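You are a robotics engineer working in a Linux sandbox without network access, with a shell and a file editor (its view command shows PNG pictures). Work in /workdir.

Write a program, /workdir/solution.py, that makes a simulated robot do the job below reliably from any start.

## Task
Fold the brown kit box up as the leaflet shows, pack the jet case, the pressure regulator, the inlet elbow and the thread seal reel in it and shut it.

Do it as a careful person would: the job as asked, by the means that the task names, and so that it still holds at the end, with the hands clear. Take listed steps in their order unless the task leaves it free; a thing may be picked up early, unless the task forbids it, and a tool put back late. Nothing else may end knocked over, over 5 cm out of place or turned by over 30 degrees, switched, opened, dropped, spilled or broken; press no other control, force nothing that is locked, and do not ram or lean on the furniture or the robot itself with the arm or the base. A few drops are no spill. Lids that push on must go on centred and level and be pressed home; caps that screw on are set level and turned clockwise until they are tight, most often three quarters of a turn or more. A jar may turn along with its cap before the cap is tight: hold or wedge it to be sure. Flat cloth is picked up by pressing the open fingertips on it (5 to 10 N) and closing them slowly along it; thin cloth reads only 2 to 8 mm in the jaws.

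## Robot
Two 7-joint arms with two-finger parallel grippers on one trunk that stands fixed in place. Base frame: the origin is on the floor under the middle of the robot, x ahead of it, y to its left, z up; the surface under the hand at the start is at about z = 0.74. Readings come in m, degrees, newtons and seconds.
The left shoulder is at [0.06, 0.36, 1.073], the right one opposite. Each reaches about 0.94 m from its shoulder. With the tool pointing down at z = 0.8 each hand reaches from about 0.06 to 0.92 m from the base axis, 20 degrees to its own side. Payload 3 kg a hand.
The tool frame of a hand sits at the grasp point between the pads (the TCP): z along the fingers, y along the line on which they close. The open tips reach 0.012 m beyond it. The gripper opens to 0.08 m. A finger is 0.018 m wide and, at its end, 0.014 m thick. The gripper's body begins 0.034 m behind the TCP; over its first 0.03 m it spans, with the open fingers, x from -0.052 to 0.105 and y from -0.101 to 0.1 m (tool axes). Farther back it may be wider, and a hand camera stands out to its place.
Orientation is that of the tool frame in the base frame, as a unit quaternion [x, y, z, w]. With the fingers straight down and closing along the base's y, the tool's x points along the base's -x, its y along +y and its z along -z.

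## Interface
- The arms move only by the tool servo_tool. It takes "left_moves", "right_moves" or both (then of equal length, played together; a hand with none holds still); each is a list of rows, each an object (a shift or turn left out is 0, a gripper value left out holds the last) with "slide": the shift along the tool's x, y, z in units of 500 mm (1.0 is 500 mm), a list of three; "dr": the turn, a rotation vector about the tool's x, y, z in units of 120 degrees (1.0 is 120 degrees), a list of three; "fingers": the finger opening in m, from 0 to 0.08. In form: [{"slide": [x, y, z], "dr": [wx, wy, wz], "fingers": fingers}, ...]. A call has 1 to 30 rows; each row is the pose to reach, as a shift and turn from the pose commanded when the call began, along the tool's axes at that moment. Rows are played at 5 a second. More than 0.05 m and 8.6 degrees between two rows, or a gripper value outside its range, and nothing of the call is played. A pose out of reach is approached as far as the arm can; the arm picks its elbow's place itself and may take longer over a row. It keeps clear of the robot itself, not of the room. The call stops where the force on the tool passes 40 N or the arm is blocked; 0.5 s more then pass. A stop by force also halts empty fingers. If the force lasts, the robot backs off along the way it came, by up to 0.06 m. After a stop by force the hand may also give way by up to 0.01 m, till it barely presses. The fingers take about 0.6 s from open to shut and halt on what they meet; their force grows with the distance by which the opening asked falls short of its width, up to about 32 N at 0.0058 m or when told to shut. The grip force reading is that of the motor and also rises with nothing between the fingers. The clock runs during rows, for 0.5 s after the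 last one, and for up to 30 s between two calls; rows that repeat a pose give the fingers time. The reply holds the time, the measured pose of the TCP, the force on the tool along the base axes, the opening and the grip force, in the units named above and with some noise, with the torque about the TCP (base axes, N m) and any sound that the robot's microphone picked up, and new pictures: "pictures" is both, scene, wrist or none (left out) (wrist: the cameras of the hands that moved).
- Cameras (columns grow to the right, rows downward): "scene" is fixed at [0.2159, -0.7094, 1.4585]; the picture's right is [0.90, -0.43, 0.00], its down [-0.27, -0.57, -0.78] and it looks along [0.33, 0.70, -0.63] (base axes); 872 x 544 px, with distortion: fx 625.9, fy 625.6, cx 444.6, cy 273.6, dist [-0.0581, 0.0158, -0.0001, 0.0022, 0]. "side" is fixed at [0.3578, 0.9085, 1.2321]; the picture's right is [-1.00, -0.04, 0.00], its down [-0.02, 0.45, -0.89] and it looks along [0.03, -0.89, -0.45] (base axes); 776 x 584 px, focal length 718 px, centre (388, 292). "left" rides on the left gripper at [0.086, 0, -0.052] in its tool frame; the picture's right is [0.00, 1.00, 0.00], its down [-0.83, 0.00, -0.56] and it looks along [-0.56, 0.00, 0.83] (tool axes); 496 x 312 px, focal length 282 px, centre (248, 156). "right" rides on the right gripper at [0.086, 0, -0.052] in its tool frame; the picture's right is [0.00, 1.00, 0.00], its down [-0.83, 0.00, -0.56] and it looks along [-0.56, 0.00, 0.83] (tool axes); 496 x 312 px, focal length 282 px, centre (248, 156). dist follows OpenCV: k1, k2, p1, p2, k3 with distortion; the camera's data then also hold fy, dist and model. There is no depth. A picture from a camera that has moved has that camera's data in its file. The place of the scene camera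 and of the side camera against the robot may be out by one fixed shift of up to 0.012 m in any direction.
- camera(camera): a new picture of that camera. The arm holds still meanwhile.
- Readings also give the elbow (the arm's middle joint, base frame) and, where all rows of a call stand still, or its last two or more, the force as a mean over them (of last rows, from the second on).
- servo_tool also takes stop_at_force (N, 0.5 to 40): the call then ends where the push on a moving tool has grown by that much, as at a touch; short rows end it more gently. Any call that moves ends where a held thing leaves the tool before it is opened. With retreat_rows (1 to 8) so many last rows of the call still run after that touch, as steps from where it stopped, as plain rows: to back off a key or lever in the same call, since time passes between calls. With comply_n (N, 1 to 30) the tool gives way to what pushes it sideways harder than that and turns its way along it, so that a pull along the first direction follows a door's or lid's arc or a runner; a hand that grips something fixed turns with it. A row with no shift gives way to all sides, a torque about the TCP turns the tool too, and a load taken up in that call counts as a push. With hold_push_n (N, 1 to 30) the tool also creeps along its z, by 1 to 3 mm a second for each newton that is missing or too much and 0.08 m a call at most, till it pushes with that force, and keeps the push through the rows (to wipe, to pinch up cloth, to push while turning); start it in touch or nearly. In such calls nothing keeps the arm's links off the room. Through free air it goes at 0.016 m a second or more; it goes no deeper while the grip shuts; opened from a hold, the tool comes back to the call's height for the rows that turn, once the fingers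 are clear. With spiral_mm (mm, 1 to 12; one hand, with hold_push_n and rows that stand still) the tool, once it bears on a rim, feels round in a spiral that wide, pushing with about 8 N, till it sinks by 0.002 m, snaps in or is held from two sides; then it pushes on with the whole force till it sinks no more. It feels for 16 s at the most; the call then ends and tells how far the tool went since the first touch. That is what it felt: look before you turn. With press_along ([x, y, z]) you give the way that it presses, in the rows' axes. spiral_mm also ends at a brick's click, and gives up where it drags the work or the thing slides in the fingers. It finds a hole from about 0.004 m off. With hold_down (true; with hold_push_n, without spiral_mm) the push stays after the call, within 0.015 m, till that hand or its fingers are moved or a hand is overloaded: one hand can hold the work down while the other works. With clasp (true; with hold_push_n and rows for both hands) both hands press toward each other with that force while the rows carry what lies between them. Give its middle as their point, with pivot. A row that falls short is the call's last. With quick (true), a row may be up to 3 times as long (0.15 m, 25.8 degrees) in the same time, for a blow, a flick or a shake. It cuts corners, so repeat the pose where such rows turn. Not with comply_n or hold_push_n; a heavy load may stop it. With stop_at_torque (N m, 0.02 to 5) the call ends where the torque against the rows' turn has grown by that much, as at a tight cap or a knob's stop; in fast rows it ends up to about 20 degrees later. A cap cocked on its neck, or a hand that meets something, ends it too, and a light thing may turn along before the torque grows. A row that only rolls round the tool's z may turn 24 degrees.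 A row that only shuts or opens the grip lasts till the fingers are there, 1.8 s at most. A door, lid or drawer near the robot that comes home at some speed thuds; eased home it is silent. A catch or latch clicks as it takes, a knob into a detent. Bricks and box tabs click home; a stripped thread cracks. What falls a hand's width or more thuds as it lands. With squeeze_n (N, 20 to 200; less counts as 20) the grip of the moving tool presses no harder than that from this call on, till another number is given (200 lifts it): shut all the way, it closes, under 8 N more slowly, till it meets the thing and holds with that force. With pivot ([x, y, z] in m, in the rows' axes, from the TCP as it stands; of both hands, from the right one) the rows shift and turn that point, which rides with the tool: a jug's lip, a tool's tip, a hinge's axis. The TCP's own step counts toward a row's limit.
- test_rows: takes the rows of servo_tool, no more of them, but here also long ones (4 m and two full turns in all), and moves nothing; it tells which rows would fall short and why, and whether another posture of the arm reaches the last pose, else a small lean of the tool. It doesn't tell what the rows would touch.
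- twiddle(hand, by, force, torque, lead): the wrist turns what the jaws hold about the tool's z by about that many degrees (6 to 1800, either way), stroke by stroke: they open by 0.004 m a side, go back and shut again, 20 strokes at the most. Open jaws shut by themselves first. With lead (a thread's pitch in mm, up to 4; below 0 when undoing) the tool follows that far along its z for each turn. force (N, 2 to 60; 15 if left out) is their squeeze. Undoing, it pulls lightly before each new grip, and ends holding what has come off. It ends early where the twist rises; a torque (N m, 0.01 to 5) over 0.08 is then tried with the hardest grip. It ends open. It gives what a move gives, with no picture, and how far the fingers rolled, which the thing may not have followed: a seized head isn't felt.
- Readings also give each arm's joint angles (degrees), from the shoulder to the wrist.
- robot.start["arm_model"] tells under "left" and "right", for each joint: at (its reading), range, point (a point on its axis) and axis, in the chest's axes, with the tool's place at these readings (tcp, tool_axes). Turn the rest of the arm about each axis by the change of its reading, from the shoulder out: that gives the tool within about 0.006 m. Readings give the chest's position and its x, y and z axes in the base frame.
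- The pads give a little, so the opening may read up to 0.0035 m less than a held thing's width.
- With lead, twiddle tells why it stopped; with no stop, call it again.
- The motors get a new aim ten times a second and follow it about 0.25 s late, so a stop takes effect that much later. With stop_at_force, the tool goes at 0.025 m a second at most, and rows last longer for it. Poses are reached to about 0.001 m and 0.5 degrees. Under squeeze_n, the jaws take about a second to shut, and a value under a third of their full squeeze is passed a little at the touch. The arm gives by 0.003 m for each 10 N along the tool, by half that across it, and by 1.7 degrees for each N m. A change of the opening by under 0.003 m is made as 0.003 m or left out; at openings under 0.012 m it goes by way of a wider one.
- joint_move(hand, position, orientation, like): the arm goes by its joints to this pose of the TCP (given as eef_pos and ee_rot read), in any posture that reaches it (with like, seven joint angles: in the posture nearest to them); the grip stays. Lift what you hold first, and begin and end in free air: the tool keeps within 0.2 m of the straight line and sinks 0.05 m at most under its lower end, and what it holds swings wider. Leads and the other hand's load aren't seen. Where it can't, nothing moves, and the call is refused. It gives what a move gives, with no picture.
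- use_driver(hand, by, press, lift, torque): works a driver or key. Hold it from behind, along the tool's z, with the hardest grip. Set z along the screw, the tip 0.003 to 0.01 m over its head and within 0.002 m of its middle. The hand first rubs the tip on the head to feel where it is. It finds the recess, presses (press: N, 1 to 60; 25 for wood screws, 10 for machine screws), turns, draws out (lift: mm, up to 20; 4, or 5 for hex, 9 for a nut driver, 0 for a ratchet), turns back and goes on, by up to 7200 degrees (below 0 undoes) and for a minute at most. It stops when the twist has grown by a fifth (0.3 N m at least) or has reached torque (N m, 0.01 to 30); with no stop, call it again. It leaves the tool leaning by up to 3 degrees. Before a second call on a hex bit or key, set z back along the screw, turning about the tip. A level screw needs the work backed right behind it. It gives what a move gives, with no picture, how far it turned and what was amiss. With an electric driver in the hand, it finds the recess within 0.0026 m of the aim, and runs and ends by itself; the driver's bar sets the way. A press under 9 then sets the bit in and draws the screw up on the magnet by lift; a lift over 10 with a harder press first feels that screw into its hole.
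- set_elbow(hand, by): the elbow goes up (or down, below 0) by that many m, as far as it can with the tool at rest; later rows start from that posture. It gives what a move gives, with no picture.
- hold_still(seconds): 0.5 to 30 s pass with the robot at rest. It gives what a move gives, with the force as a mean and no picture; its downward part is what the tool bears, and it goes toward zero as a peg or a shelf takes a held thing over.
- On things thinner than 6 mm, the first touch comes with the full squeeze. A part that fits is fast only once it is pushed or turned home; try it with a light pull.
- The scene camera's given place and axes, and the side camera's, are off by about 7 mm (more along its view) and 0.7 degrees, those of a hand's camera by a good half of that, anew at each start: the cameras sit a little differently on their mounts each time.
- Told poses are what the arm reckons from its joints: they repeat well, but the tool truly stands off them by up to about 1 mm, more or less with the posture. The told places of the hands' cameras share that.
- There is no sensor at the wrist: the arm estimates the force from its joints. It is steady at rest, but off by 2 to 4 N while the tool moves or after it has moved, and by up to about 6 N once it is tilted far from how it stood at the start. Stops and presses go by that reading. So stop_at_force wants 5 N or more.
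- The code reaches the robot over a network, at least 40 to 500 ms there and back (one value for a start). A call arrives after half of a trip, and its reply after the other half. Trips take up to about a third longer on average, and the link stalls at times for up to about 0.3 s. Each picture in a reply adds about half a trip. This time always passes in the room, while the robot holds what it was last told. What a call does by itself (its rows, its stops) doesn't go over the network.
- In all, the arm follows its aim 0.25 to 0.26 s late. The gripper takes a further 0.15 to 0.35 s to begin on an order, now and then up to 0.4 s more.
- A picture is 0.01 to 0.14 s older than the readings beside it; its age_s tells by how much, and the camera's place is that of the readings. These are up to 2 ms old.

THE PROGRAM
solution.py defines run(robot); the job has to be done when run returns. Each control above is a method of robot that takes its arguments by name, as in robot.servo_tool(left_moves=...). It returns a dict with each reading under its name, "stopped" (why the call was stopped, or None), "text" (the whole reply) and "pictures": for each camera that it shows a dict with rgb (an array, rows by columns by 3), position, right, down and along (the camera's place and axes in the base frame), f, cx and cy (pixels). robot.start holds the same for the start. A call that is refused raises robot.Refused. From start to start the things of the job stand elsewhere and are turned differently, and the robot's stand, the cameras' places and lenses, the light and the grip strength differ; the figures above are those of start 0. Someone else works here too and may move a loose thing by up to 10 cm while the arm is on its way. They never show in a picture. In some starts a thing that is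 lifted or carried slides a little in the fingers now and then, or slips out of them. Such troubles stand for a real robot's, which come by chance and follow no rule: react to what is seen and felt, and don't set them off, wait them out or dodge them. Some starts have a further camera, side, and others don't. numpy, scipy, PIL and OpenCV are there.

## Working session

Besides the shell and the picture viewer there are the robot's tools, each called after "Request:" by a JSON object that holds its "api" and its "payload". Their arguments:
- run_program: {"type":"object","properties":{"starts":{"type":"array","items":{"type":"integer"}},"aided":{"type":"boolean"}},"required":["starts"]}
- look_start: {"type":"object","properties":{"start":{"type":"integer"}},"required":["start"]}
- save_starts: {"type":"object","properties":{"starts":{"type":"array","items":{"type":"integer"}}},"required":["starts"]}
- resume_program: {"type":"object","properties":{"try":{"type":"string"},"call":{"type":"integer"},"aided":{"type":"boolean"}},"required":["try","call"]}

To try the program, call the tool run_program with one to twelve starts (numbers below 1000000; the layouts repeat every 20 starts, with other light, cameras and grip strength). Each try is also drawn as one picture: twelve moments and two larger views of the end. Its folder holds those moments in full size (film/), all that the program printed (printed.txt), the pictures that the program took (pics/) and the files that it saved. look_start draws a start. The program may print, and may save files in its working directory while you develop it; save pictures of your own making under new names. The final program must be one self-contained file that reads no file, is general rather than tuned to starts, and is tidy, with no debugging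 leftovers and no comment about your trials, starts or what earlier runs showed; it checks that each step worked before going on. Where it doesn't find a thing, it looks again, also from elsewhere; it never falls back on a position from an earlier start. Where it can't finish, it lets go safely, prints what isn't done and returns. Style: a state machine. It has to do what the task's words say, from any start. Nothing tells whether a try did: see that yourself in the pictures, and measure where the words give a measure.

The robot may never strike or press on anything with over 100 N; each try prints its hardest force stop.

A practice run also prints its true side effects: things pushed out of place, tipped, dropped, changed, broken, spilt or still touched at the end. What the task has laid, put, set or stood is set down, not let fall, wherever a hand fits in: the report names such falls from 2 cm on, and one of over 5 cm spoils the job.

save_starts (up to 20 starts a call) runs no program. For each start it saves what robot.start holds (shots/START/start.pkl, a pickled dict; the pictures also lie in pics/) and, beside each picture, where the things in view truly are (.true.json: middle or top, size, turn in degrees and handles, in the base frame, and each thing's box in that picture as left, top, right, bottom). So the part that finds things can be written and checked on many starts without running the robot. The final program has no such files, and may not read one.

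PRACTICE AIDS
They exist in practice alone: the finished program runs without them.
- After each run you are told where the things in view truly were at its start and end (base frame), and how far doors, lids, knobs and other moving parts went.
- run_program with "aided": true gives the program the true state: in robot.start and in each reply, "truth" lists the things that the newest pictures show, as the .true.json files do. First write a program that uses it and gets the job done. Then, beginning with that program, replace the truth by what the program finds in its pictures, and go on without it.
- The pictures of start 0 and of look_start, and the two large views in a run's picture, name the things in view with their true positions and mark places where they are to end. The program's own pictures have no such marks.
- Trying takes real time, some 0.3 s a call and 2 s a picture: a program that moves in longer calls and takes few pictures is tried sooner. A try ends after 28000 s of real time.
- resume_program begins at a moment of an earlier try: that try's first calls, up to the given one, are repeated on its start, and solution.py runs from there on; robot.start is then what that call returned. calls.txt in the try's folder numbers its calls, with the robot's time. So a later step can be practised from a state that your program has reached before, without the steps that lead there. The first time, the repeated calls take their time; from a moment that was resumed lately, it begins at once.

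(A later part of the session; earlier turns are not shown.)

```bash
cd /workdir; wc -l p*.py
```

```text
   59 p1_base.py
  108 p2_model.py
  195 p3_vision.py
  196 p4_site.py
  164 p5_arms.py
  783 p6_job.py
 1505 total
```

```bash
cd /workdir; cat p1_base.py p2_model.py
```

```text
"""Fold the brown kit box as its leaflet shows, pack the four parts and shut it.

The job is a state machine (class Job).  The box is tracked as a hinged model whose outline is
matched to the hand cameras' pictures.  Box frame: origin in the middle of the base on the table,
y toward the lid, x toward the side that is farther from the robot, z up.
"""
import re
from typing import NamedTuple

import cv2
import numpy as np
from scipy.spatial.transform import Rotation

X, Y, Z = np.eye(3)
TABLE = 0.74                    # height of the table top
TIP = 0.0122                    # finger tip beyond the TCP
HALF = 0.0088                   # half the width of a finger
CARD = 0.002                    # thickness of the card
HANDS = ('left', 'right')


class Trouble(Exception):
    """A step did not come out as it should."""


def vec(*values):
    return np.array(values, float)


def unit(v):
    return np.asarray(v, float) / np.linalg.norm(v)


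def rot(axis, degrees):
    return cv2.Rodrigues(unit(axis) * np.radians(degrees))[0]


def cos(degrees):
    return np.cos(np.radians(degrees))


def sin(degrees):
    return np.sin(np.radians(degrees))


def wrap(degrees, period=360):
    return (degrees + period / 2) % period - period / 2


def turn_between(a, b):
    return np.degrees(Rotation.from_matrix(a.T @ b).as_rotvec())


def upright(camera_side):
    """Tool axes with the fingers straight down and the camera toward camera_side."""
    x = unit(camera_side)
    return np.column_stack([x, np.cross(-Z, x), -Z])


# ---------------------------------------------------------------- the box as a hinged model

SIDE_X, EAR_Y, BASE_Y = 0.096, 0.075, 0.078         # creases, measured on the flat blank
WALL, TOP_Y, LID_Y, WING_X, FLAP_Y = 0.0506, -0.1344, 0.1287, 0.0922, 0.2762
SIDE_EDGE, FRONT_EDGE, WING_EDGE, FLAP_EDGE = 0.1467, -0.1838, 0.134, 0.319


def both_halves(half):
    return half + [(-x, y) for x, y in reversed(half)]


def make_panels():
    """name: (parent, a point of the crease, direction away from the crease, flat outline)"""
    panels = {
        'base': (None, (0, BASE_Y), (0, -1), both_halves([(SIDE_X, -BASE_Y), (SIDE_X, BASE_Y)])),
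        'front': ('base', (0, -BASE_Y), (0, -1), both_halves([(SIDE_X, -BASE_Y), (SIDE_X, -LID_Y)])),
        'top': ('front', (0, -LID_Y), (0, -1), both_halves([(0.094, -LID_Y), (0.094, TOP_Y)])),
        'inner': ('top', (0, TOP_Y), (0, -1), both_halves([
            (0.094, TOP_Y), (0.091, FRONT_EDGE), (0.070, FRONT_EDGE), (0.068, -0.1865),
            (0.037, -0.1865), (0.035, FRONT_EDGE)])),
        'back': (None, (0, BASE_Y), (0, 1), both_halves([(SIDE_X, BASE_Y), (SIDE_X, LID_Y)])),
        'lid': ('back', (0, LID_Y), (0, 1), both_halves([(WING_X, LID_Y), (WING_X, FLAP_Y + 0.001)])),
        'flap': ('lid', (0, FLAP_Y), (0, 1), both_halves([(0.087, FLAP_Y), (0.075, FLAP_EDGE)]))}
    ears = {-1: [(0.0975, EAR_Y), (0.145, EAR_Y), (0.145, 0.1175), (0.1355, 0.136), (0.0975, 0.136)],
            1: [(0.0975, EAR_Y), (0.145, EAR_Y), (0.145, 0.1135), (0.1355, 0.132), (0.0975, 0.132)]}
    wing = [(WING_X, 0.133), (0.105, 0.138), (0.117, 0.149), (0.128, 0.1685), (WING_EDGE, 0.1815),
            (WING_EDGE, 0.2543), (WING_X, 0.271)]
    side = [(SIDE_X, -EAR_Y), (SIDE_EDGE, -EAR_Y), (SIDE_EDGE, EAR_Y), (SIDE_X, EAR_Y)]
    for s in (1, -1):
        panels['side', s] = ('base', (s * SIDE_X, 0), (s, 0), [(s * x, y) for x, y in side])
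        panels['wing', s] = ('lid', (s * WING_X, 0), (s, 0), [(s * x, y) for x, y in wing])
        for e, ear in ears.items():
            panels['ear', s, e] = (('side', s), (0, e * EAR_Y), (0, e), [(s * x, e * y) for x, y in ear])
    return panels


PANELS = make_panels()


def hangs_on(name, creases):
    """Whether a panel moves with one of those creases."""
    return name is not None and (name in creases or hangs_on(PANELS[name][0], creases))


def rim_samples(outline, spacing=0.005):
    """Points along a panel's rim, each with a second point a little farther along."""
    points = []
    for a, b in zip(np.array(outline), np.roll(outline, -1, axis=0)):
        length = np.linalg.norm(b - a)
        count = int(length / spacing) if length > 0.008 else 0
        for t in (np.arange(count) + 0.5) / max(count, 1):
            points.append([a + (b - a) * t, a + (b - a) * (t + 0.001 / length)])
    return np.array(points)


RIMS = {name: rim_samples(panel[3]) for name, panel in PANELS.items()}


class Box:
    """Place, turn and crease angles of the box.  flip is -1 where its frame is a mirrored one.

    The base and the back wall both turn about the crease between them, measured from the table."""

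    def __init__(self, x, y, yaw, flip):
        self.flip = flip
        self.state = {'x': x, 'y': y, 'yaw': yaw, **{name: 0.0 for name in PANELS}}

    def but(self, changes):
        other = Box(0, 0, 0, self.flip)
        other.state = {**self.state, **changes}
        return other

    def axes(self):
        return rot(Z, self.state['yaw']) @ np.diag([1, self.flip, 1])

    def origin(self):
        return vec(self.state['x'], self.state['y'], TABLE)

    def world(self, points):
        return np.asarray(points, float) @ self.axes().T + self.origin()

    def local(self, points):
        return (np.asarray(points, float) - self.origin()) @ self.axes()

    def frames(self):
        """For each panel, the map from the flat blank to the base frame."""
        frames = {}
        for name, (parent, crease, out, _) in PANELS.items():
            axes, shift = frames[parent] if parent else (self.axes(), self.origin())
            fold = rot(vec(out[1], -out[0], 0), self.state[name])
            pivot = vec(*crease, CARD / 2)
            frames[name] = (axes @ fold, shift + axes @ (pivot - fold @ pivot))
        return frames

    def spot(self, name, x, y):
        """Where a point of the flat blank now is, in the box frame."""
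        axes, shift = self.frames()[name]
        return self.local(axes @ vec(x, y, CARD / 2) + shift)

    def height(self):
        return max(slab[..., 2].max() for slab in self.slabs().values()) - TABLE

    def slabs(self):
        """For each panel, the corners of its lower and upper face in the base frame."""
        return {name: np.array([[vec(*p, z) for p in PANELS[name][3]] for z in (0, CARD)]) @ axes.T + shift
                for name, (axes, shift) in self.frames().items()}
```

```bash
cd /workdir; cat p5_arms.py
```

```text
# ---------------------------------------------------------------- the arms

SIDE = {'left': 1, 'right': -1}
DOWN = upright(-X)
FAST = 0.045                    # metres per row in free air
OPEN = 0.08
SHOULDER = {hand: vec(0.06, 0.36 * side, 0) for hand, side in SIDE.items()}


class Pose(NamedTuple):
    place: np.ndarray           # of the TCP
    axes: np.ndarray
    opening: float = None       # None leaves the fingers as they are
    step: float = FAST          # metres per row on the way there

    def shifted(self, by, step=FAST):
        return Pose(self.place + by, self.axes, None, step)


def lean_and_yaw(axes, hand):
    """Split tool axes into a lean (rotation vector) and a yaw within that wrist's range, in radians."""
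    swing = np.cross(-Z, axes[:, 2])
    lean = swing * np.arccos(np.clip(-axes[2, 2], -1, 1)) / (np.linalg.norm(swing) + 1e-12)
    level = cv2.Rodrigues(-lean)[0] @ axes
    inward = wrap(SIDE[hand] * np.degrees(np.arctan2(-level[1, 0], -level[0, 0])) + 35) - 35
    return vec(*lean[:2], np.radians(SIDE[hand] * inward))


def between(start, end, share, hand):
    turn = (1 - share) * lean_and_yaw(start.axes, hand) + share * lean_and_yaw(end.axes, hand)
    axes = cv2.Rodrigues(turn * (1, 1, 0))[0] @ cv2.Rodrigues(turn * Z)[0] @ DOWN
    return Pose(start.place + (end.place - start.place) * share, axes, end.opening)


def rows_needed(start, end, hand):
    turn = np.degrees(lean_and_yaw(end.axes, hand) - lean_and_yaw(start.axes, hand))
    shift = np.linalg.norm(end.place - start.place)
    return int(np.ceil(max(shift / end.step, (np.linalg.norm(turn[:2]) + abs(turn[2])) / 8.3, 1) - 1e-6))


class Arms:
    """Plays paths of poses and keeps track of what each hand was last told."""

    def __init__(self, robot):
        self.robot, self.reply = robot, robot.start
        self.aim = {hand: self.measured(hand) for hand in HANDS}
        self.clicks = 0

    def measured(self, hand):
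        return Pose(vec(*self.reply[f'{hand}_eef_pos']), Rotation.from_quat(self.reply[f'{hand}_ee_rot']).as_matrix())

    def width(self, hand):
        return self.reply[f'{hand}_gripper_width']

    def force(self, hand):
        return vec(*self.reply[f'{hand}_force'])

    def take(self, reply):
        self.reply = reply
        self.clicks += sum(line.count('click') for line in reply['text'].splitlines() if line.startswith('heard'))

    def wait(self, seconds):
        self.take(self.robot.hold_still(seconds=seconds))

    def picture(self, hand):
        return self.robot.camera(camera=hand)['pictures'][hand]

    def play(self, paths, touch=None, laden=False):
        """Move the hands together through equally many poses each.

        With touch (N) the move ends where the push has grown by that much; returns whether it did.
        A laden hand is to lose nothing on the way."""
        rows = {hand: [] for hand in paths}
        for legs in zip(*[zip([self.aim[hand], *path], path) for hand, path in paths.items()]):
            count = max(rows_needed(*leg, hand) for hand, leg in zip(paths, legs))
            for hand, leg in zip(paths, legs):
                rows[hand] += [between(*leg, k / count, hand) for k in range(1, count + 1)]
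        while any(rows.values()):
            count = min(self.rows_in_a_call(hand, poses) for hand, poses in rows.items())
            earlier = dict(self.aim)
            hitch = self.send({hand: poses[:count] for hand, poses in rows.items()}, touch)
            if not hitch:
                rows = {hand: poses[count:] for hand, poses in rows.items()}
                continue
            if touch and 'as was asked' in hitch:
                return True
            row = min(count, max(map(int, re.findall(r'\d+', hitch.split('(')[0])), default=count))
            if 'left the tool' in hitch and not laden:
                # Card that slides off the fingers ends the call and lets the other hand's push go: take both up again.
                for hand in set(HANDS) - set(paths):
                    self.move(hand, earlier[hand]._replace(step=0.002))
                return self.play({hand: poses[row - 1:] for hand, poses in rows.items()}, touch)
            lack = re.search(r'short by ([\d.]+) m and ([\d.]+) degrees', hitch)
            if lack and float(lack[1]) < 0.008 and float(lack[2]) < 7:
                return self.play({hand: poses[row:] for hand, poses in rows.items()}, touch, laden)
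            raise Trouble(hitch)
        return False

    def rows_in_a_call(self, hand, poses):
        too_far = [np.linalg.norm(turn_between(self.aim[hand].axes, pose.axes)) > 115 for pose in poses[:30]]
        return too_far.index(True) if any(too_far) else len(too_far)

    def send(self, rows, touch):
        """Play one call.  Returns why it ended early, or None."""
        request = {'stop_at_force': touch} if touch else {}
        for hand, poses in rows.items():
            start = self.aim[hand]
            request[f'{hand}_moves'] = [
                {'slide': ((pose.place - start.place) @ start.axes / 0.5).tolist(),
                 'dr': (turn_between(start.axes, pose.axes) / 120).tolist(),
                 **({} if pose.opening is None else {'fingers': float(pose.opening)})} for pose in poses]
        self.take(self.robot.servo_tool(**request))
        if self.reply['stopped']:
            self.aim = {hand: self.measured(hand) for hand in HANDS}
            return self.reply['stopped']
        short = next((line for line in self.reply['text'].splitlines() if 'out of reach' in line), None)
        for hand, poses in rows.items():
            self.aim[hand] = self.measured(hand) if short else poses[-1]._replace(opening=None)
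        return short

    def move(self, hand, *poses, touch=None, laden=False):
        return self.play({hand: poses}, touch, laden)

    def grip(self, hand, opening):
        push = np.linalg.norm(self.force(hand))
        self.move(hand, self.aim[hand]._replace(opening=opening))
        if np.linalg.norm(self.force(hand)) < push - 6:         # opening from a hold lets the push go
            self.aim[hand] = self.measured(hand)

    def travel(self, goals, height):
        """Back out along the fingers, go across with the TCP at least height above the table, and down to each hand's goal."""
        paths = {}
        for hand, goal in goals.items():
            start = self.aim[hand]
            level = TABLE + height
            paths[hand] = [start.shifted(start.axes[:, 2] / start.axes[2, 2] * max(0, level - start.place[2])),
                           goal._replace(place=goal.place + Z * max(0, level - goal.place[2]), step=FAST), goal]
        self.play(paths)
        for hand, goal in goals.items():
            now = self.measured(hand)
            if np.linalg.norm(now.place - goal.place) > 0.0015 or np.linalg.norm(turn_between(now.axes, goal.axes)) > 1.5:
                self.aim[hand] = now
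                self.move(hand, goal)
            self.raise_elbow(hand)

    def raise_elbow(self, hand):
        """An elbow that has swung sideways brings the forearms together: put it back on top."""
        place, axes = self.aim[hand][:2]
        sideways = unit(np.cross(Z, place - 0.2 * axes[:, 2] - SHOULDER[hand]))
        if abs(sideways @ (self.reply[f'{hand}_elbow'] - SHOULDER[hand])) > 0.08:
            self.take(self.robot.set_elbow(hand=hand, by=0.3))

    def mend_posture(self, hand):
        """Bring an arm whose elbow has wandered back to its easy posture, with the tool where it is."""
        if abs(self.reply[f'{hand}_joint angles'][2]) > 25:
            place, axes = self.aim[hand][:2]
            try:
                self.take(self.robot.joint_move(hand=hand, position=place.tolist(), like=[8, 0, 4, 130, 0, 50, 10],
                                                orientation=Rotation.from_matrix(axes).as_quat().tolist()))
            except self.robot.Refused:
                return
            self.aim[hand] = self.measured(hand)
```

```bash
cd /workdir; sed -n 1,390p p6_job.py
```

```text
# ---------------------------------------------------------------- the job

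POSE = {'x': 0.01, 'y': 0.01, 'yaw': 3}                 # how far a loose box may be from where it was
FROM_BACK = rot(X, -40) @ upright(-Y)                   # a hand that holds down and leans out of the way
FROM_FRONT = rot(X, 40) @ upright(Y)
REST = {hand: Pose(vec(0.48, 0.42 * side, TABLE + 0.3), DOWN) for hand, side in SIDE.items()}
ON_WALL = rot(X, 38) @ upright(-Y)
WALL_TOP = vec(0, -0.075, 0.053)
LID = FLAP_Y - LID_Y
FLAP = FLAP_EDGE - FLAP_Y
WING = 0.0425
HANDLE_X = 0.05                                         # where the flap is pinched
STRIP = [{'front': float(front), 'top': min(bend, 90.0), 'inner': max(bend - 90.0, 0.0)}
         for front in range(0, 91, 6) for bend in range(0, 181, 15)]
LOCKED = {'front': 89.0, 'top': 88.0, 'inner': 91.0}
COVER = [{'back': 0.0, 'lid': 0.0, crease: float(angle), 'flap': float(flap)}
         for crease in ('back', 'lid') for angle in range(0, 61, 3) for flap in range(0, 91, 10)]
AJAR = [{'back': float(back), 'lid': float(lid), 'flap': 88.0 if back + lid > 165 else 50.0}
        for back in range(12, 89, 4) for lid in range(2, back + 9, 6)]
PART_TIP = 0.008                                        # height of the finger tips over a part's foot
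LOW, OVER = 0.032, 0.068                                # how high a part is carried over the table and over the box


def arc(radius, start, end, spacing=5):
    return [(radius * cos(a), radius * sin(a)) for a in np.linspace(start, end, int(abs(end - start) / spacing) + 2)]


def on_strip(front, bend, along):
    """How far out from the base and how high a point of the inner wall is."""
    return WALL * cos(front) + along * cos(front + bend), WALL * sin(front) + along * sin(front + bend)


def on_lid(slope, wall, along, out=0.0):
    """A point of the lid, given the slope of the lid and of the back wall."""
    return vec(0, BASE_Y + 0.051 * cos(wall) + along * cos(slope) - out * sin(slope),
               0.001 + 0.051 * sin(wall) + along * sin(slope) + out * cos(slope))


def flap_way(slope):
    """How the back hand presses a raised lid and then its flap flat, with the fingers clear of the flap's edge."""
    stages = [(s, s + 55) for s in np.linspace(slope, 0, 5)] + [(0, flap) for flap in (45, 35, 25, 15)]
    return [(on_lid(s, s, LID) + 0.032 * vec(0, cos(flap), sin(flap)), rot(X, -np.clip(78 - flap, 0, 40)) @ upright(-Y))
            for s, flap in stages]


class Skills:
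    """What the states are made of: looking, holding down, folding and carrying."""

    def __init__(self, robot):
        self.arms = Arms(robot)
        self.mounts = {hand: np.zeros(6) for hand in HANDS}
        self.box = self.site = None
        self.parts = {}             # name: (place, turn)
        self.packed = []
        self.load = None            # (hand, part, pose in which it was picked)
        self.visits = dict.fromkeys(STEPS, 0)
        self.holding = set()        # the hands that press the box down
        self.scans = ()             # the creases that the present step may leave at any angle

    @property
    def front(self):
        return 'right' if self.box.flip > 0 else 'left'

    @property
    def back(self):
        return 'left' if self.box.flip > 0 else 'right'

    def own_end(self, hand):
        return Y if hand == self.back else -Y

    def at(self, point, axes, offset=(0, 0, TIP), opening=None, step=FAST):
        """The pose that puts the tool's point offset on a point of the box frame."""
        return Pose(self.box.world(vec(*point) - axes @ vec(*offset)),
                    self.box.axes() @ axes @ np.diag([1, self.box.flip, 1]), opening, step)

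    def travel(self, goals):
        for hand in set(goals) & self.holding:
            self.lift_off(hand)
        self.arms.travel(goals, max(0.10, self.box.height() + 0.05) if self.box else 0.15)

    def rest(self, *hands):
        """Take hands out of each other's way."""
        goals = {hand: REST[hand] for hand in hands if np.linalg.norm(self.arms.aim[hand].place - REST[hand].place) > 0.005}
        if goals:
            self.travel(goals)
        for hand in goals:
            self.arms.mend_posture(hand)

    # looking

    def look(self, hand):
        return View(self.arms.picture(hand), hand, self.mounts, self.arms.width(hand))

    def overview(self, spread=0.3):
        views = []
        for lean, x, z in ((30, 0.50, 1.17), (8, 0.52, 1.15)):
            self.travel({hand: Pose(vec(x, spread * SIDE[hand], z), rot(Y, lean) @ DOWN, 0.0) for hand in HANDS})
            views += [self.look(hand) for hand in HANDS]
        return views

    def track(self, views, *scans):
        """Bring the model up to date.  Each scan lists the angles at which some creases may be."""
        scanned = {name for candidates in scans for name in candidates[0]}
        pose = {key: slack * (0.4 if self.holding else 1) for key, slack in POSE.items()}
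        box = fit_box(views, self.box, pose, (0.015, 0.008, 0.004), unknown=scanned)[0]
        for candidates in scans:
            box = likeliest(views, box, candidates, self.site)
        creases = {name: 4 for name in PANELS if abs(box.state[name]) > 2 or name in scanned}
        box, agreeing = fit_box(views, box, {**pose, **creases}, (0.008, 0.004, 0.002))
        if agreeing < 20 or share_of_table(views, box) > 0.06:
            raise Trouble('the box is not where it was')
        self.box = box

    def viewpoint(self, hand, point, axes):
        """A pose over a point of the box frame, kept far enough from the shoulder to be easy for the arm."""
        pose = self.at(point, axes, opening=0.0)
        away = (pose.place - SHOULDER[hand]) * (1, 1, 0)
        return pose._replace(place=pose.place + unit(away) * max(0, 0.37 - np.linalg.norm(away)))

    def inspect(self, *scans):
        """Look at the whole box from both ends."""
        self.scans = scans
        height = max(0.16, self.box.height() + 0.07)
        self.travel({self.front: self.viewpoint(self.front, (-0.02, -0.16, height), rot(Z, 60) @ DOWN),
                     self.back: self.viewpoint(self.back, (-0.02, 0.28, height), rot(Z, -60) @ DOWN)})
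        for hand in HANDS:
            self.arms.mend_posture(hand)
        self.track([self.look(hand) for hand in HANDS], *scans)

    def check(self, hand, point, *scans):
        """Look at some creases with one hand, from over a point of the box frame."""
        self.travel({hand: self.viewpoint(hand, point, upright(self.own_end(hand)))})
        view = self.look(hand)
        self.track([view], *scans)
        return view

    def expect(self, crease, least, complaint):
        if self.box.state[crease] < least:
            raise Trouble(complaint)

    # holding down

    def on_tips(self, point, axes, step):
        """The pose that puts the lower edges of both open finger tips on a point."""
        return self.at(point, axes, (HALF if axes[2, 0] < -0.01 else -HALF, 0, TIP), OPEN, step)

    def hold_down(self, hand, point, axes, way=(), push=24):
        """Press on a point with both finger tips, coming by way of some other (point, axes)."""
        point = vec(*point)
        way = [*way, (point + Z * 0.008, axes)]
        self.travel({hand: self.on_tips(*way[0], FAST).shifted(Z * 0.02)._replace(opening=OPEN)})
        depth = 0.005
        self.arms.move(hand, *[self.on_tips(*place, 0.012) for place in way],
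                       *[self.on_tips(point + Z * z, axes, step) for z, step in ((0.002, 0.002), (-0.002, 0.001), (-depth, 0.002))])
        while self.arms.force(hand)[2] < push - 2.5 and depth < 0.015:
            depth += min((push - self.arms.force(hand)[2]) / 3000, 0.004)
            self.arms.move(hand, self.on_tips(point - Z * depth, axes, 0.002))
        if self.arms.force(hand)[2] < push / 2:
            raise Trouble('the box is not under the hand')
        self.holding.add(hand)

    def lift_off(self, hand):
        self.holding.remove(hand)
        self.arms.move(hand, self.arms.aim[hand].shifted(Z * 0.014, 0.005))

    def hold_tray(self):
        """The front hand presses the front wall down, along the arc on which the tray may have tipped."""
        if self.front not in self.holding:
            self.hold_down(self.front, WALL_TOP, ON_WALL, [(WALL_TOP + (0, 0.009, 0.022), ON_WALL)], 22)

    # folding

    def finger(self, crease, out, camera_side, opening=OPEN):
        """A function that puts the inner edge of the outer finger tip so far out and up from a crease."""
        axes = rot(np.cross(Z, out), np.degrees(0.0025 / opening)) @ upright(camera_side)
        edge = (0, np.sign(axes[:, 1] @ out) * opening / 2, TIP)
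        return lambda u, z, step=0.01: self.at(crease + out * u + Z * (z + 0.0005), axes, edge, opening, step)

    def catch_edge(self, hand, finger, u, z, push):
        """Press a finger pad against the edge at u and z with that force.  Returns how far in it was sent."""
        height = z - 0.005 if z > 0.013 else -0.001
        self.travel({hand: finger(u + 0.008, height + 0.013, FAST)})
        self.arms.move(hand, finger(u + 0.008, height + 0.004, 0.005), finger(u + 0.008, height, 0.001),
                       finger(u + 0.004, height, 0.002))
        outward = unit(finger(1, 0).place - finger(0, 0).place)
        free, overlap = self.arms.force(hand) @ outward, 0.004
        while True:
            self.arms.move(hand, finger(u - overlap, height, 0.002))
            lack = push + free - self.arms.force(hand) @ outward
            if lack < 1.5 or overlap > 0.011:
                return overlap
            overlap += min(lack / 2500, 0.003)

    def raise_edge(self, hand, name, finger, length, viewpoint):
        """Lift a flat panel by the friction of a finger pad on its edge, till it stays off the table."""
        for _ in range(7):
            if self.box.state[name] > 22:
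                return
            overlap = self.catch_edge(hand, finger, length, 0, 0.75 / length)
            way = [(length - np.interp(angle, (20, 45), (overlap, 0.005))) * vec(cos(angle), sin(angle))
                   for angle in range(0, 71, 5)]
            self.arms.move(hand, *[finger(*p) for p in way], finger(0.6 * length, length + 0.005),
                           finger(length + 0.007, length + 0.005, FAST))
            self.check(hand, viewpoint, angles(name, 0, 60))
        self.expect(name, 22, 'a panel does not come off the table')

    def stand_up(self, hand, name, finger, length, angle=90):
        """Hook a raised panel by its edge and bring it upright."""
        start = np.clip(self.box.state[name] - 10, 18, 60)
        way = [(u, z - 0.011) for u, z in arc(length, start, angle, 8)]
        self.travel({hand: finger(way[0][0] + 0.01, way[0][1], FAST)})
        self.arms.move(hand, *[finger(*p) for p in way])

    def fold_over(self, hand, finger, length, lowest):
        """Push an upright panel inward and down to that height, from where it springs back to upright."""
        radius = length - 0.012
        self.arms.move(hand, *[finger(u + 0.001, z + 0.002, 0.008) for u, z in arc(radius, 90, 156, 12)])
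        for z in np.arange(0.013, 0.002, -0.002):
            self.arms.move(hand, finger(-radius, z, 0.002))
            if (self.arms.measured(hand).place[2] < finger(-radius, lowest).place[2]
                    or np.linalg.norm(self.arms.force(hand)) > 30):
                break
        self.arms.wait(0.5)
        self.arms.move(hand, *[finger(u + 0.002, z + 0.004, 0.015) for u, z in arc(radius + 0.004, 165, 65, 20)],
                       finger(0.025, length + 0.02, FAST))

    def fold_side(self, s):
        hand, name, length = self.back, ('side', s), SIDE_EDGE - SIDE_X
        viewpoint = (0, 0.2, 0.16)
        ears = [{('ear', s, -1): float(angle), ('ear', s, 1): float(angle)} for angle in range(-48, 1, 4)]
        self.inspect(angles(name, 0, 100), ears)
        if self.box.state[name] > 78:
            return
        self.hold_down(self.front, (-0.02 * s, -0.123, CARD), rot(X, 45) @ upright(Y), push=29)
        self.check(hand, viewpoint)
        finger = self.finger(vec(s * SIDE_X, -0.017, 0), s * X, Y)
        self.raise_edge(hand, name, finger, length, viewpoint)
        self.stand_up(hand, name, finger, length)
        self.fold_over(hand, finger, length, 0.0175)
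        self.box = self.box.but({name: 88.0, **ears[6]})
        self.check(hand, viewpoint, angles(name, 30, 100), ears)
        self.expect(name, 76, 'a side does not stay up')

    def fold_ear(self, s, e):
        """Pinch an ear and turn it well past square.  A back ear that stood out would block the back wall."""
        hand = self.front
        peak, seconds = (156, 4.0) if e > 0 else (152, 1.0)

        def pose(angle, opening=0.0):
            along = vec(-s * sin(angle), e * cos(angle), 0)
            return self.at(vec(s * SIDE_X, e * EAR_Y, 0.033) + 0.05 * along, upright(s * along), opening=opening, step=0.02)

        now = self.box.state['ear', s, e]
        start = np.clip(now, 15, 70)
        self.travel({hand: pose(min(now, 70), 0.07)._replace(axes=pose(start).axes)})
        self.arms.move(hand, pose(start, 0.05))
        self.pinch_card(hand)
        self.arms.move(hand, *[pose(angle) for angle in np.linspace(start, peak, 19)])
        self.arms.wait(seconds)
        self.arms.move(hand, *[pose(angle) for angle in np.linspace(peak - 8, 96, 8)])
        self.arms.grip(hand, 0.03)
        self.box = self.box.but({('ear', s, e): 87.0})

    def press_wall_top(self, hand):
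        """Squeeze the doubled wall, ease the grip till the fingers only guide it, and press down with the palm."""
        self.arms.grip(hand, 0.0)
        self.arms.wait(0.5)
        if self.arms.width(hand) > 0.012:
            raise Trouble('the inner wall does not close on the ears')
        self.arms.grip(hand, 0.0085)
        for _ in range(8):
            if self.arms.force(hand)[2] < 22:
                self.arms.move(hand, self.arms.aim[hand].shifted(Z * -0.002, 0.001))

    def on_flap(self, slope, tilt, opening=None, out=0.03, stretch=0.0):
        """The pose that pinches the flap, tilted toward the tray, with lid and back wall at that slope."""
        lean = rot(X, tilt)
        return self.at(on_lid(slope, slope, LID + stretch) + lean @ Z * out + X * HANDLE_X, lean @ DOWN, (0, 0, 0), opening, 0.02)

    def take_flap(self):
        """The front hand holds the lid on the table; the back hand stands the flap up and pinches it."""
        hand, viewpoint = self.back, (0, 0.33, 0.13)
        self.inspect(COVER)
        if self.box.state['back'] + self.box.state['lid'] > 12:
            self.flatten_cover()
        self.hold_down(self.front, (-0.01, 0.155, CARD), FROM_FRONT)
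        self.box = self.box.but({'back': 0.0, 'lid': 0.0})
        self.check(hand, viewpoint, angles('flap', 0, 70))
        finger = self.finger(vec(HANDLE_X, FLAP_Y, 0), Y, -X, 0.06)
        self.raise_edge(hand, 'flap', finger, FLAP, viewpoint)
        self.stand_up(hand, 'flap', finger, FLAP)
        self.arms.move(hand, finger(0.001, 0.02), self.on_flap(0, 0, 0.03))
        self.arms.grip(hand, 0.007)
        self.lift_off(self.front)       # the grip shifts the box a little, which would jam a hand that holds it
        self.pinch_card(hand)

    def crease_flap(self, slope):
        """Bend the pinched flap only so far that it will still press on the front wall from inside."""
        self.arms.move(self.back, *[self.on_flap(slope, slope + bend, stretch=0.001) for bend in range(-17, 16, 8)])
        self.arms.wait(1.0)
        self.arms.move(self.back, *[self.on_flap(slope, slope + bend) for bend in (2, -10, -22)])
        self.box = self.box.but({'flap': 55.0})

    def lift_cover(self):
        """Raise the back wall by the pinched flap and let it down as far as it springs back."""
        # Holding the flap open spares the lid's crease, so that it is the back wall's that gives.
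        self.arms.move(self.back, self.on_flap(0, -22))
        self.travel({self.front: self.at((0, -0.12, 0.12), ON_WALL)})
        self.hold_tray()
        way = [self.on_flap(slope, np.interp(slope, (24, 80), (-24, 10)), stretch=np.interp(slope, (30, 60), (0.002, 0)))
               for slope in range(8, 89, 8)]
        self.arms.move(self.back, *way)
        self.arms.wait(1.0)
        self.arms.move(self.back, *way[-2:2:-1])
        self.box = self.box.but({'back': 30.0, 'flap': 36.0})

    def flatten_cover(self):
        """The back hand presses lid and flap onto the table and stays on the flap."""
        slope = self.box.state['back'] + self.box.state['lid']
        if slope > 4:
            self.hold_tray()
        self.hold_down(self.back, (0, 0.308, CARD), FROM_BACK, flap_way(slope), 29)
        self.box = self.box.but({'back': 0.0, 'lid': 0.0, 'flap': 0.0})

    def check_cover(self):
        """Let go of the flap and see from the near side that the back wall keeps the lid off the table."""
        self.arms.grip(self.back, 0.05)
        self.travel({self.back: self.viewpoint(self.back, (-0.07, 0.19, 0.23), DOWN)})
        self.track([self.look(self.back)], COVER)
        self.expect('back', 18, 'the back wall is not creased')

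    def pinch_card(self, hand):
        self.arms.grip(hand, 0.0)
        if not 0.001 < self.arms.width(hand) < 0.005:
            raise Trouble('the card is not between the fingers')

    def near_work_place(self, tolerance):
        goal = self.site.work_place(self.box.flip)
        return all(abs(self.box.state[key] - goal.state[key]) < tolerance * POSE[key] for key in POSE)

    def slide_to_work_place(self):
        """Slide the box by its near side to where both hands can work all round it."""
        hand, handle = self.back, (-SIDE_X - 0.001, 0.025, 0.027)
        goal = self.site.work_place(self.box.flip)
        self.rest(self.front)
        self.travel({hand: self.at(handle, upright(Y), opening=0.05, step=0.02)})
        self.pinch_card(hand)
        self.box = self.box.but({key: goal.state[key] for key in POSE})
        self.arms.move(hand, self.at(handle, upright(Y), step=0.01))
        self.arms.grip(hand, 0.04)

    # the parts

    def note_parts(self, views, grid):
        found = {}
        for view in views:
            for name, sighting in find_parts(view, self.box, self.site, grid).items():
                if name not in found or sighting[0] < found[name][0]:
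                    found[name] = sighting
        self.parts.update({name: sighting[1:] for name, sighting in found.items()})
        return found

    def search_parts(self, names, views=()):
        """Look over the whole table, from one place after another, till those parts are found."""
        missing = set(names) - set(self.note_parts(views, TABLE_GRID))
        for spread in (0.3, 0.45, 0.18):
            if missing:
                missing -= set(self.note_parts(self.overview(spread), TABLE_GRID))
        if missing:
            raise Trouble(f'the {" and the ".join(sorted(missing))} cannot be found')

    def choose_grip(self, hand, name):
        """The pose over a part that keeps fingers and hand farthest from everything else."""
        kind, (place, turn) = PARTS[name], self.parts[name]
        standing = [face for slab in self.box.slabs().values() for face in slab if face[:, 2].max() > TABLE + 0.012]
        to_box = ROOM.distance_to(ROOM.paint(standing))
        others = [other for key, (other, _) in self.parts.items() if key != name]
        best = None
        for point, direction in kind.grips:
            for yaw in wrap(turn + direction - 90 + vec(0, 180)):
                inward = wrap(SIDE[hand] * yaw + 35) - 35
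                axes = rot(Z, yaw) @ DOWN
                centre = vec(*place, TABLE + PART_TIP + TIP) + rot(Z, turn) @ vec(*point, 0)
                fingers = centre + np.outer((1, -1), axes[:, 1]) * (kind.width / 2 + 0.018)
                body = centre + np.array([(x, y, 0) for x, y in HAND_OUTLINE]) @ axes.T
                room = min([np.linalg.norm(finger[:2] - other) - 0.04 for finger in fingers for other in others] + [1])
                cost = (abs(inward + 30) / 180 + (inward > 95) * 5 + (inward < -170) * 5 + 100 * max(0, 0.015 - room)
                        + 150 * max(0, 0.025 - ROOM.read(self.site.to_stand, body).min())
                        + 10 * max(0, 0.02 - ROOM.read(to_box, fingers).min()))
                if best is None or cost < best[0]:
```

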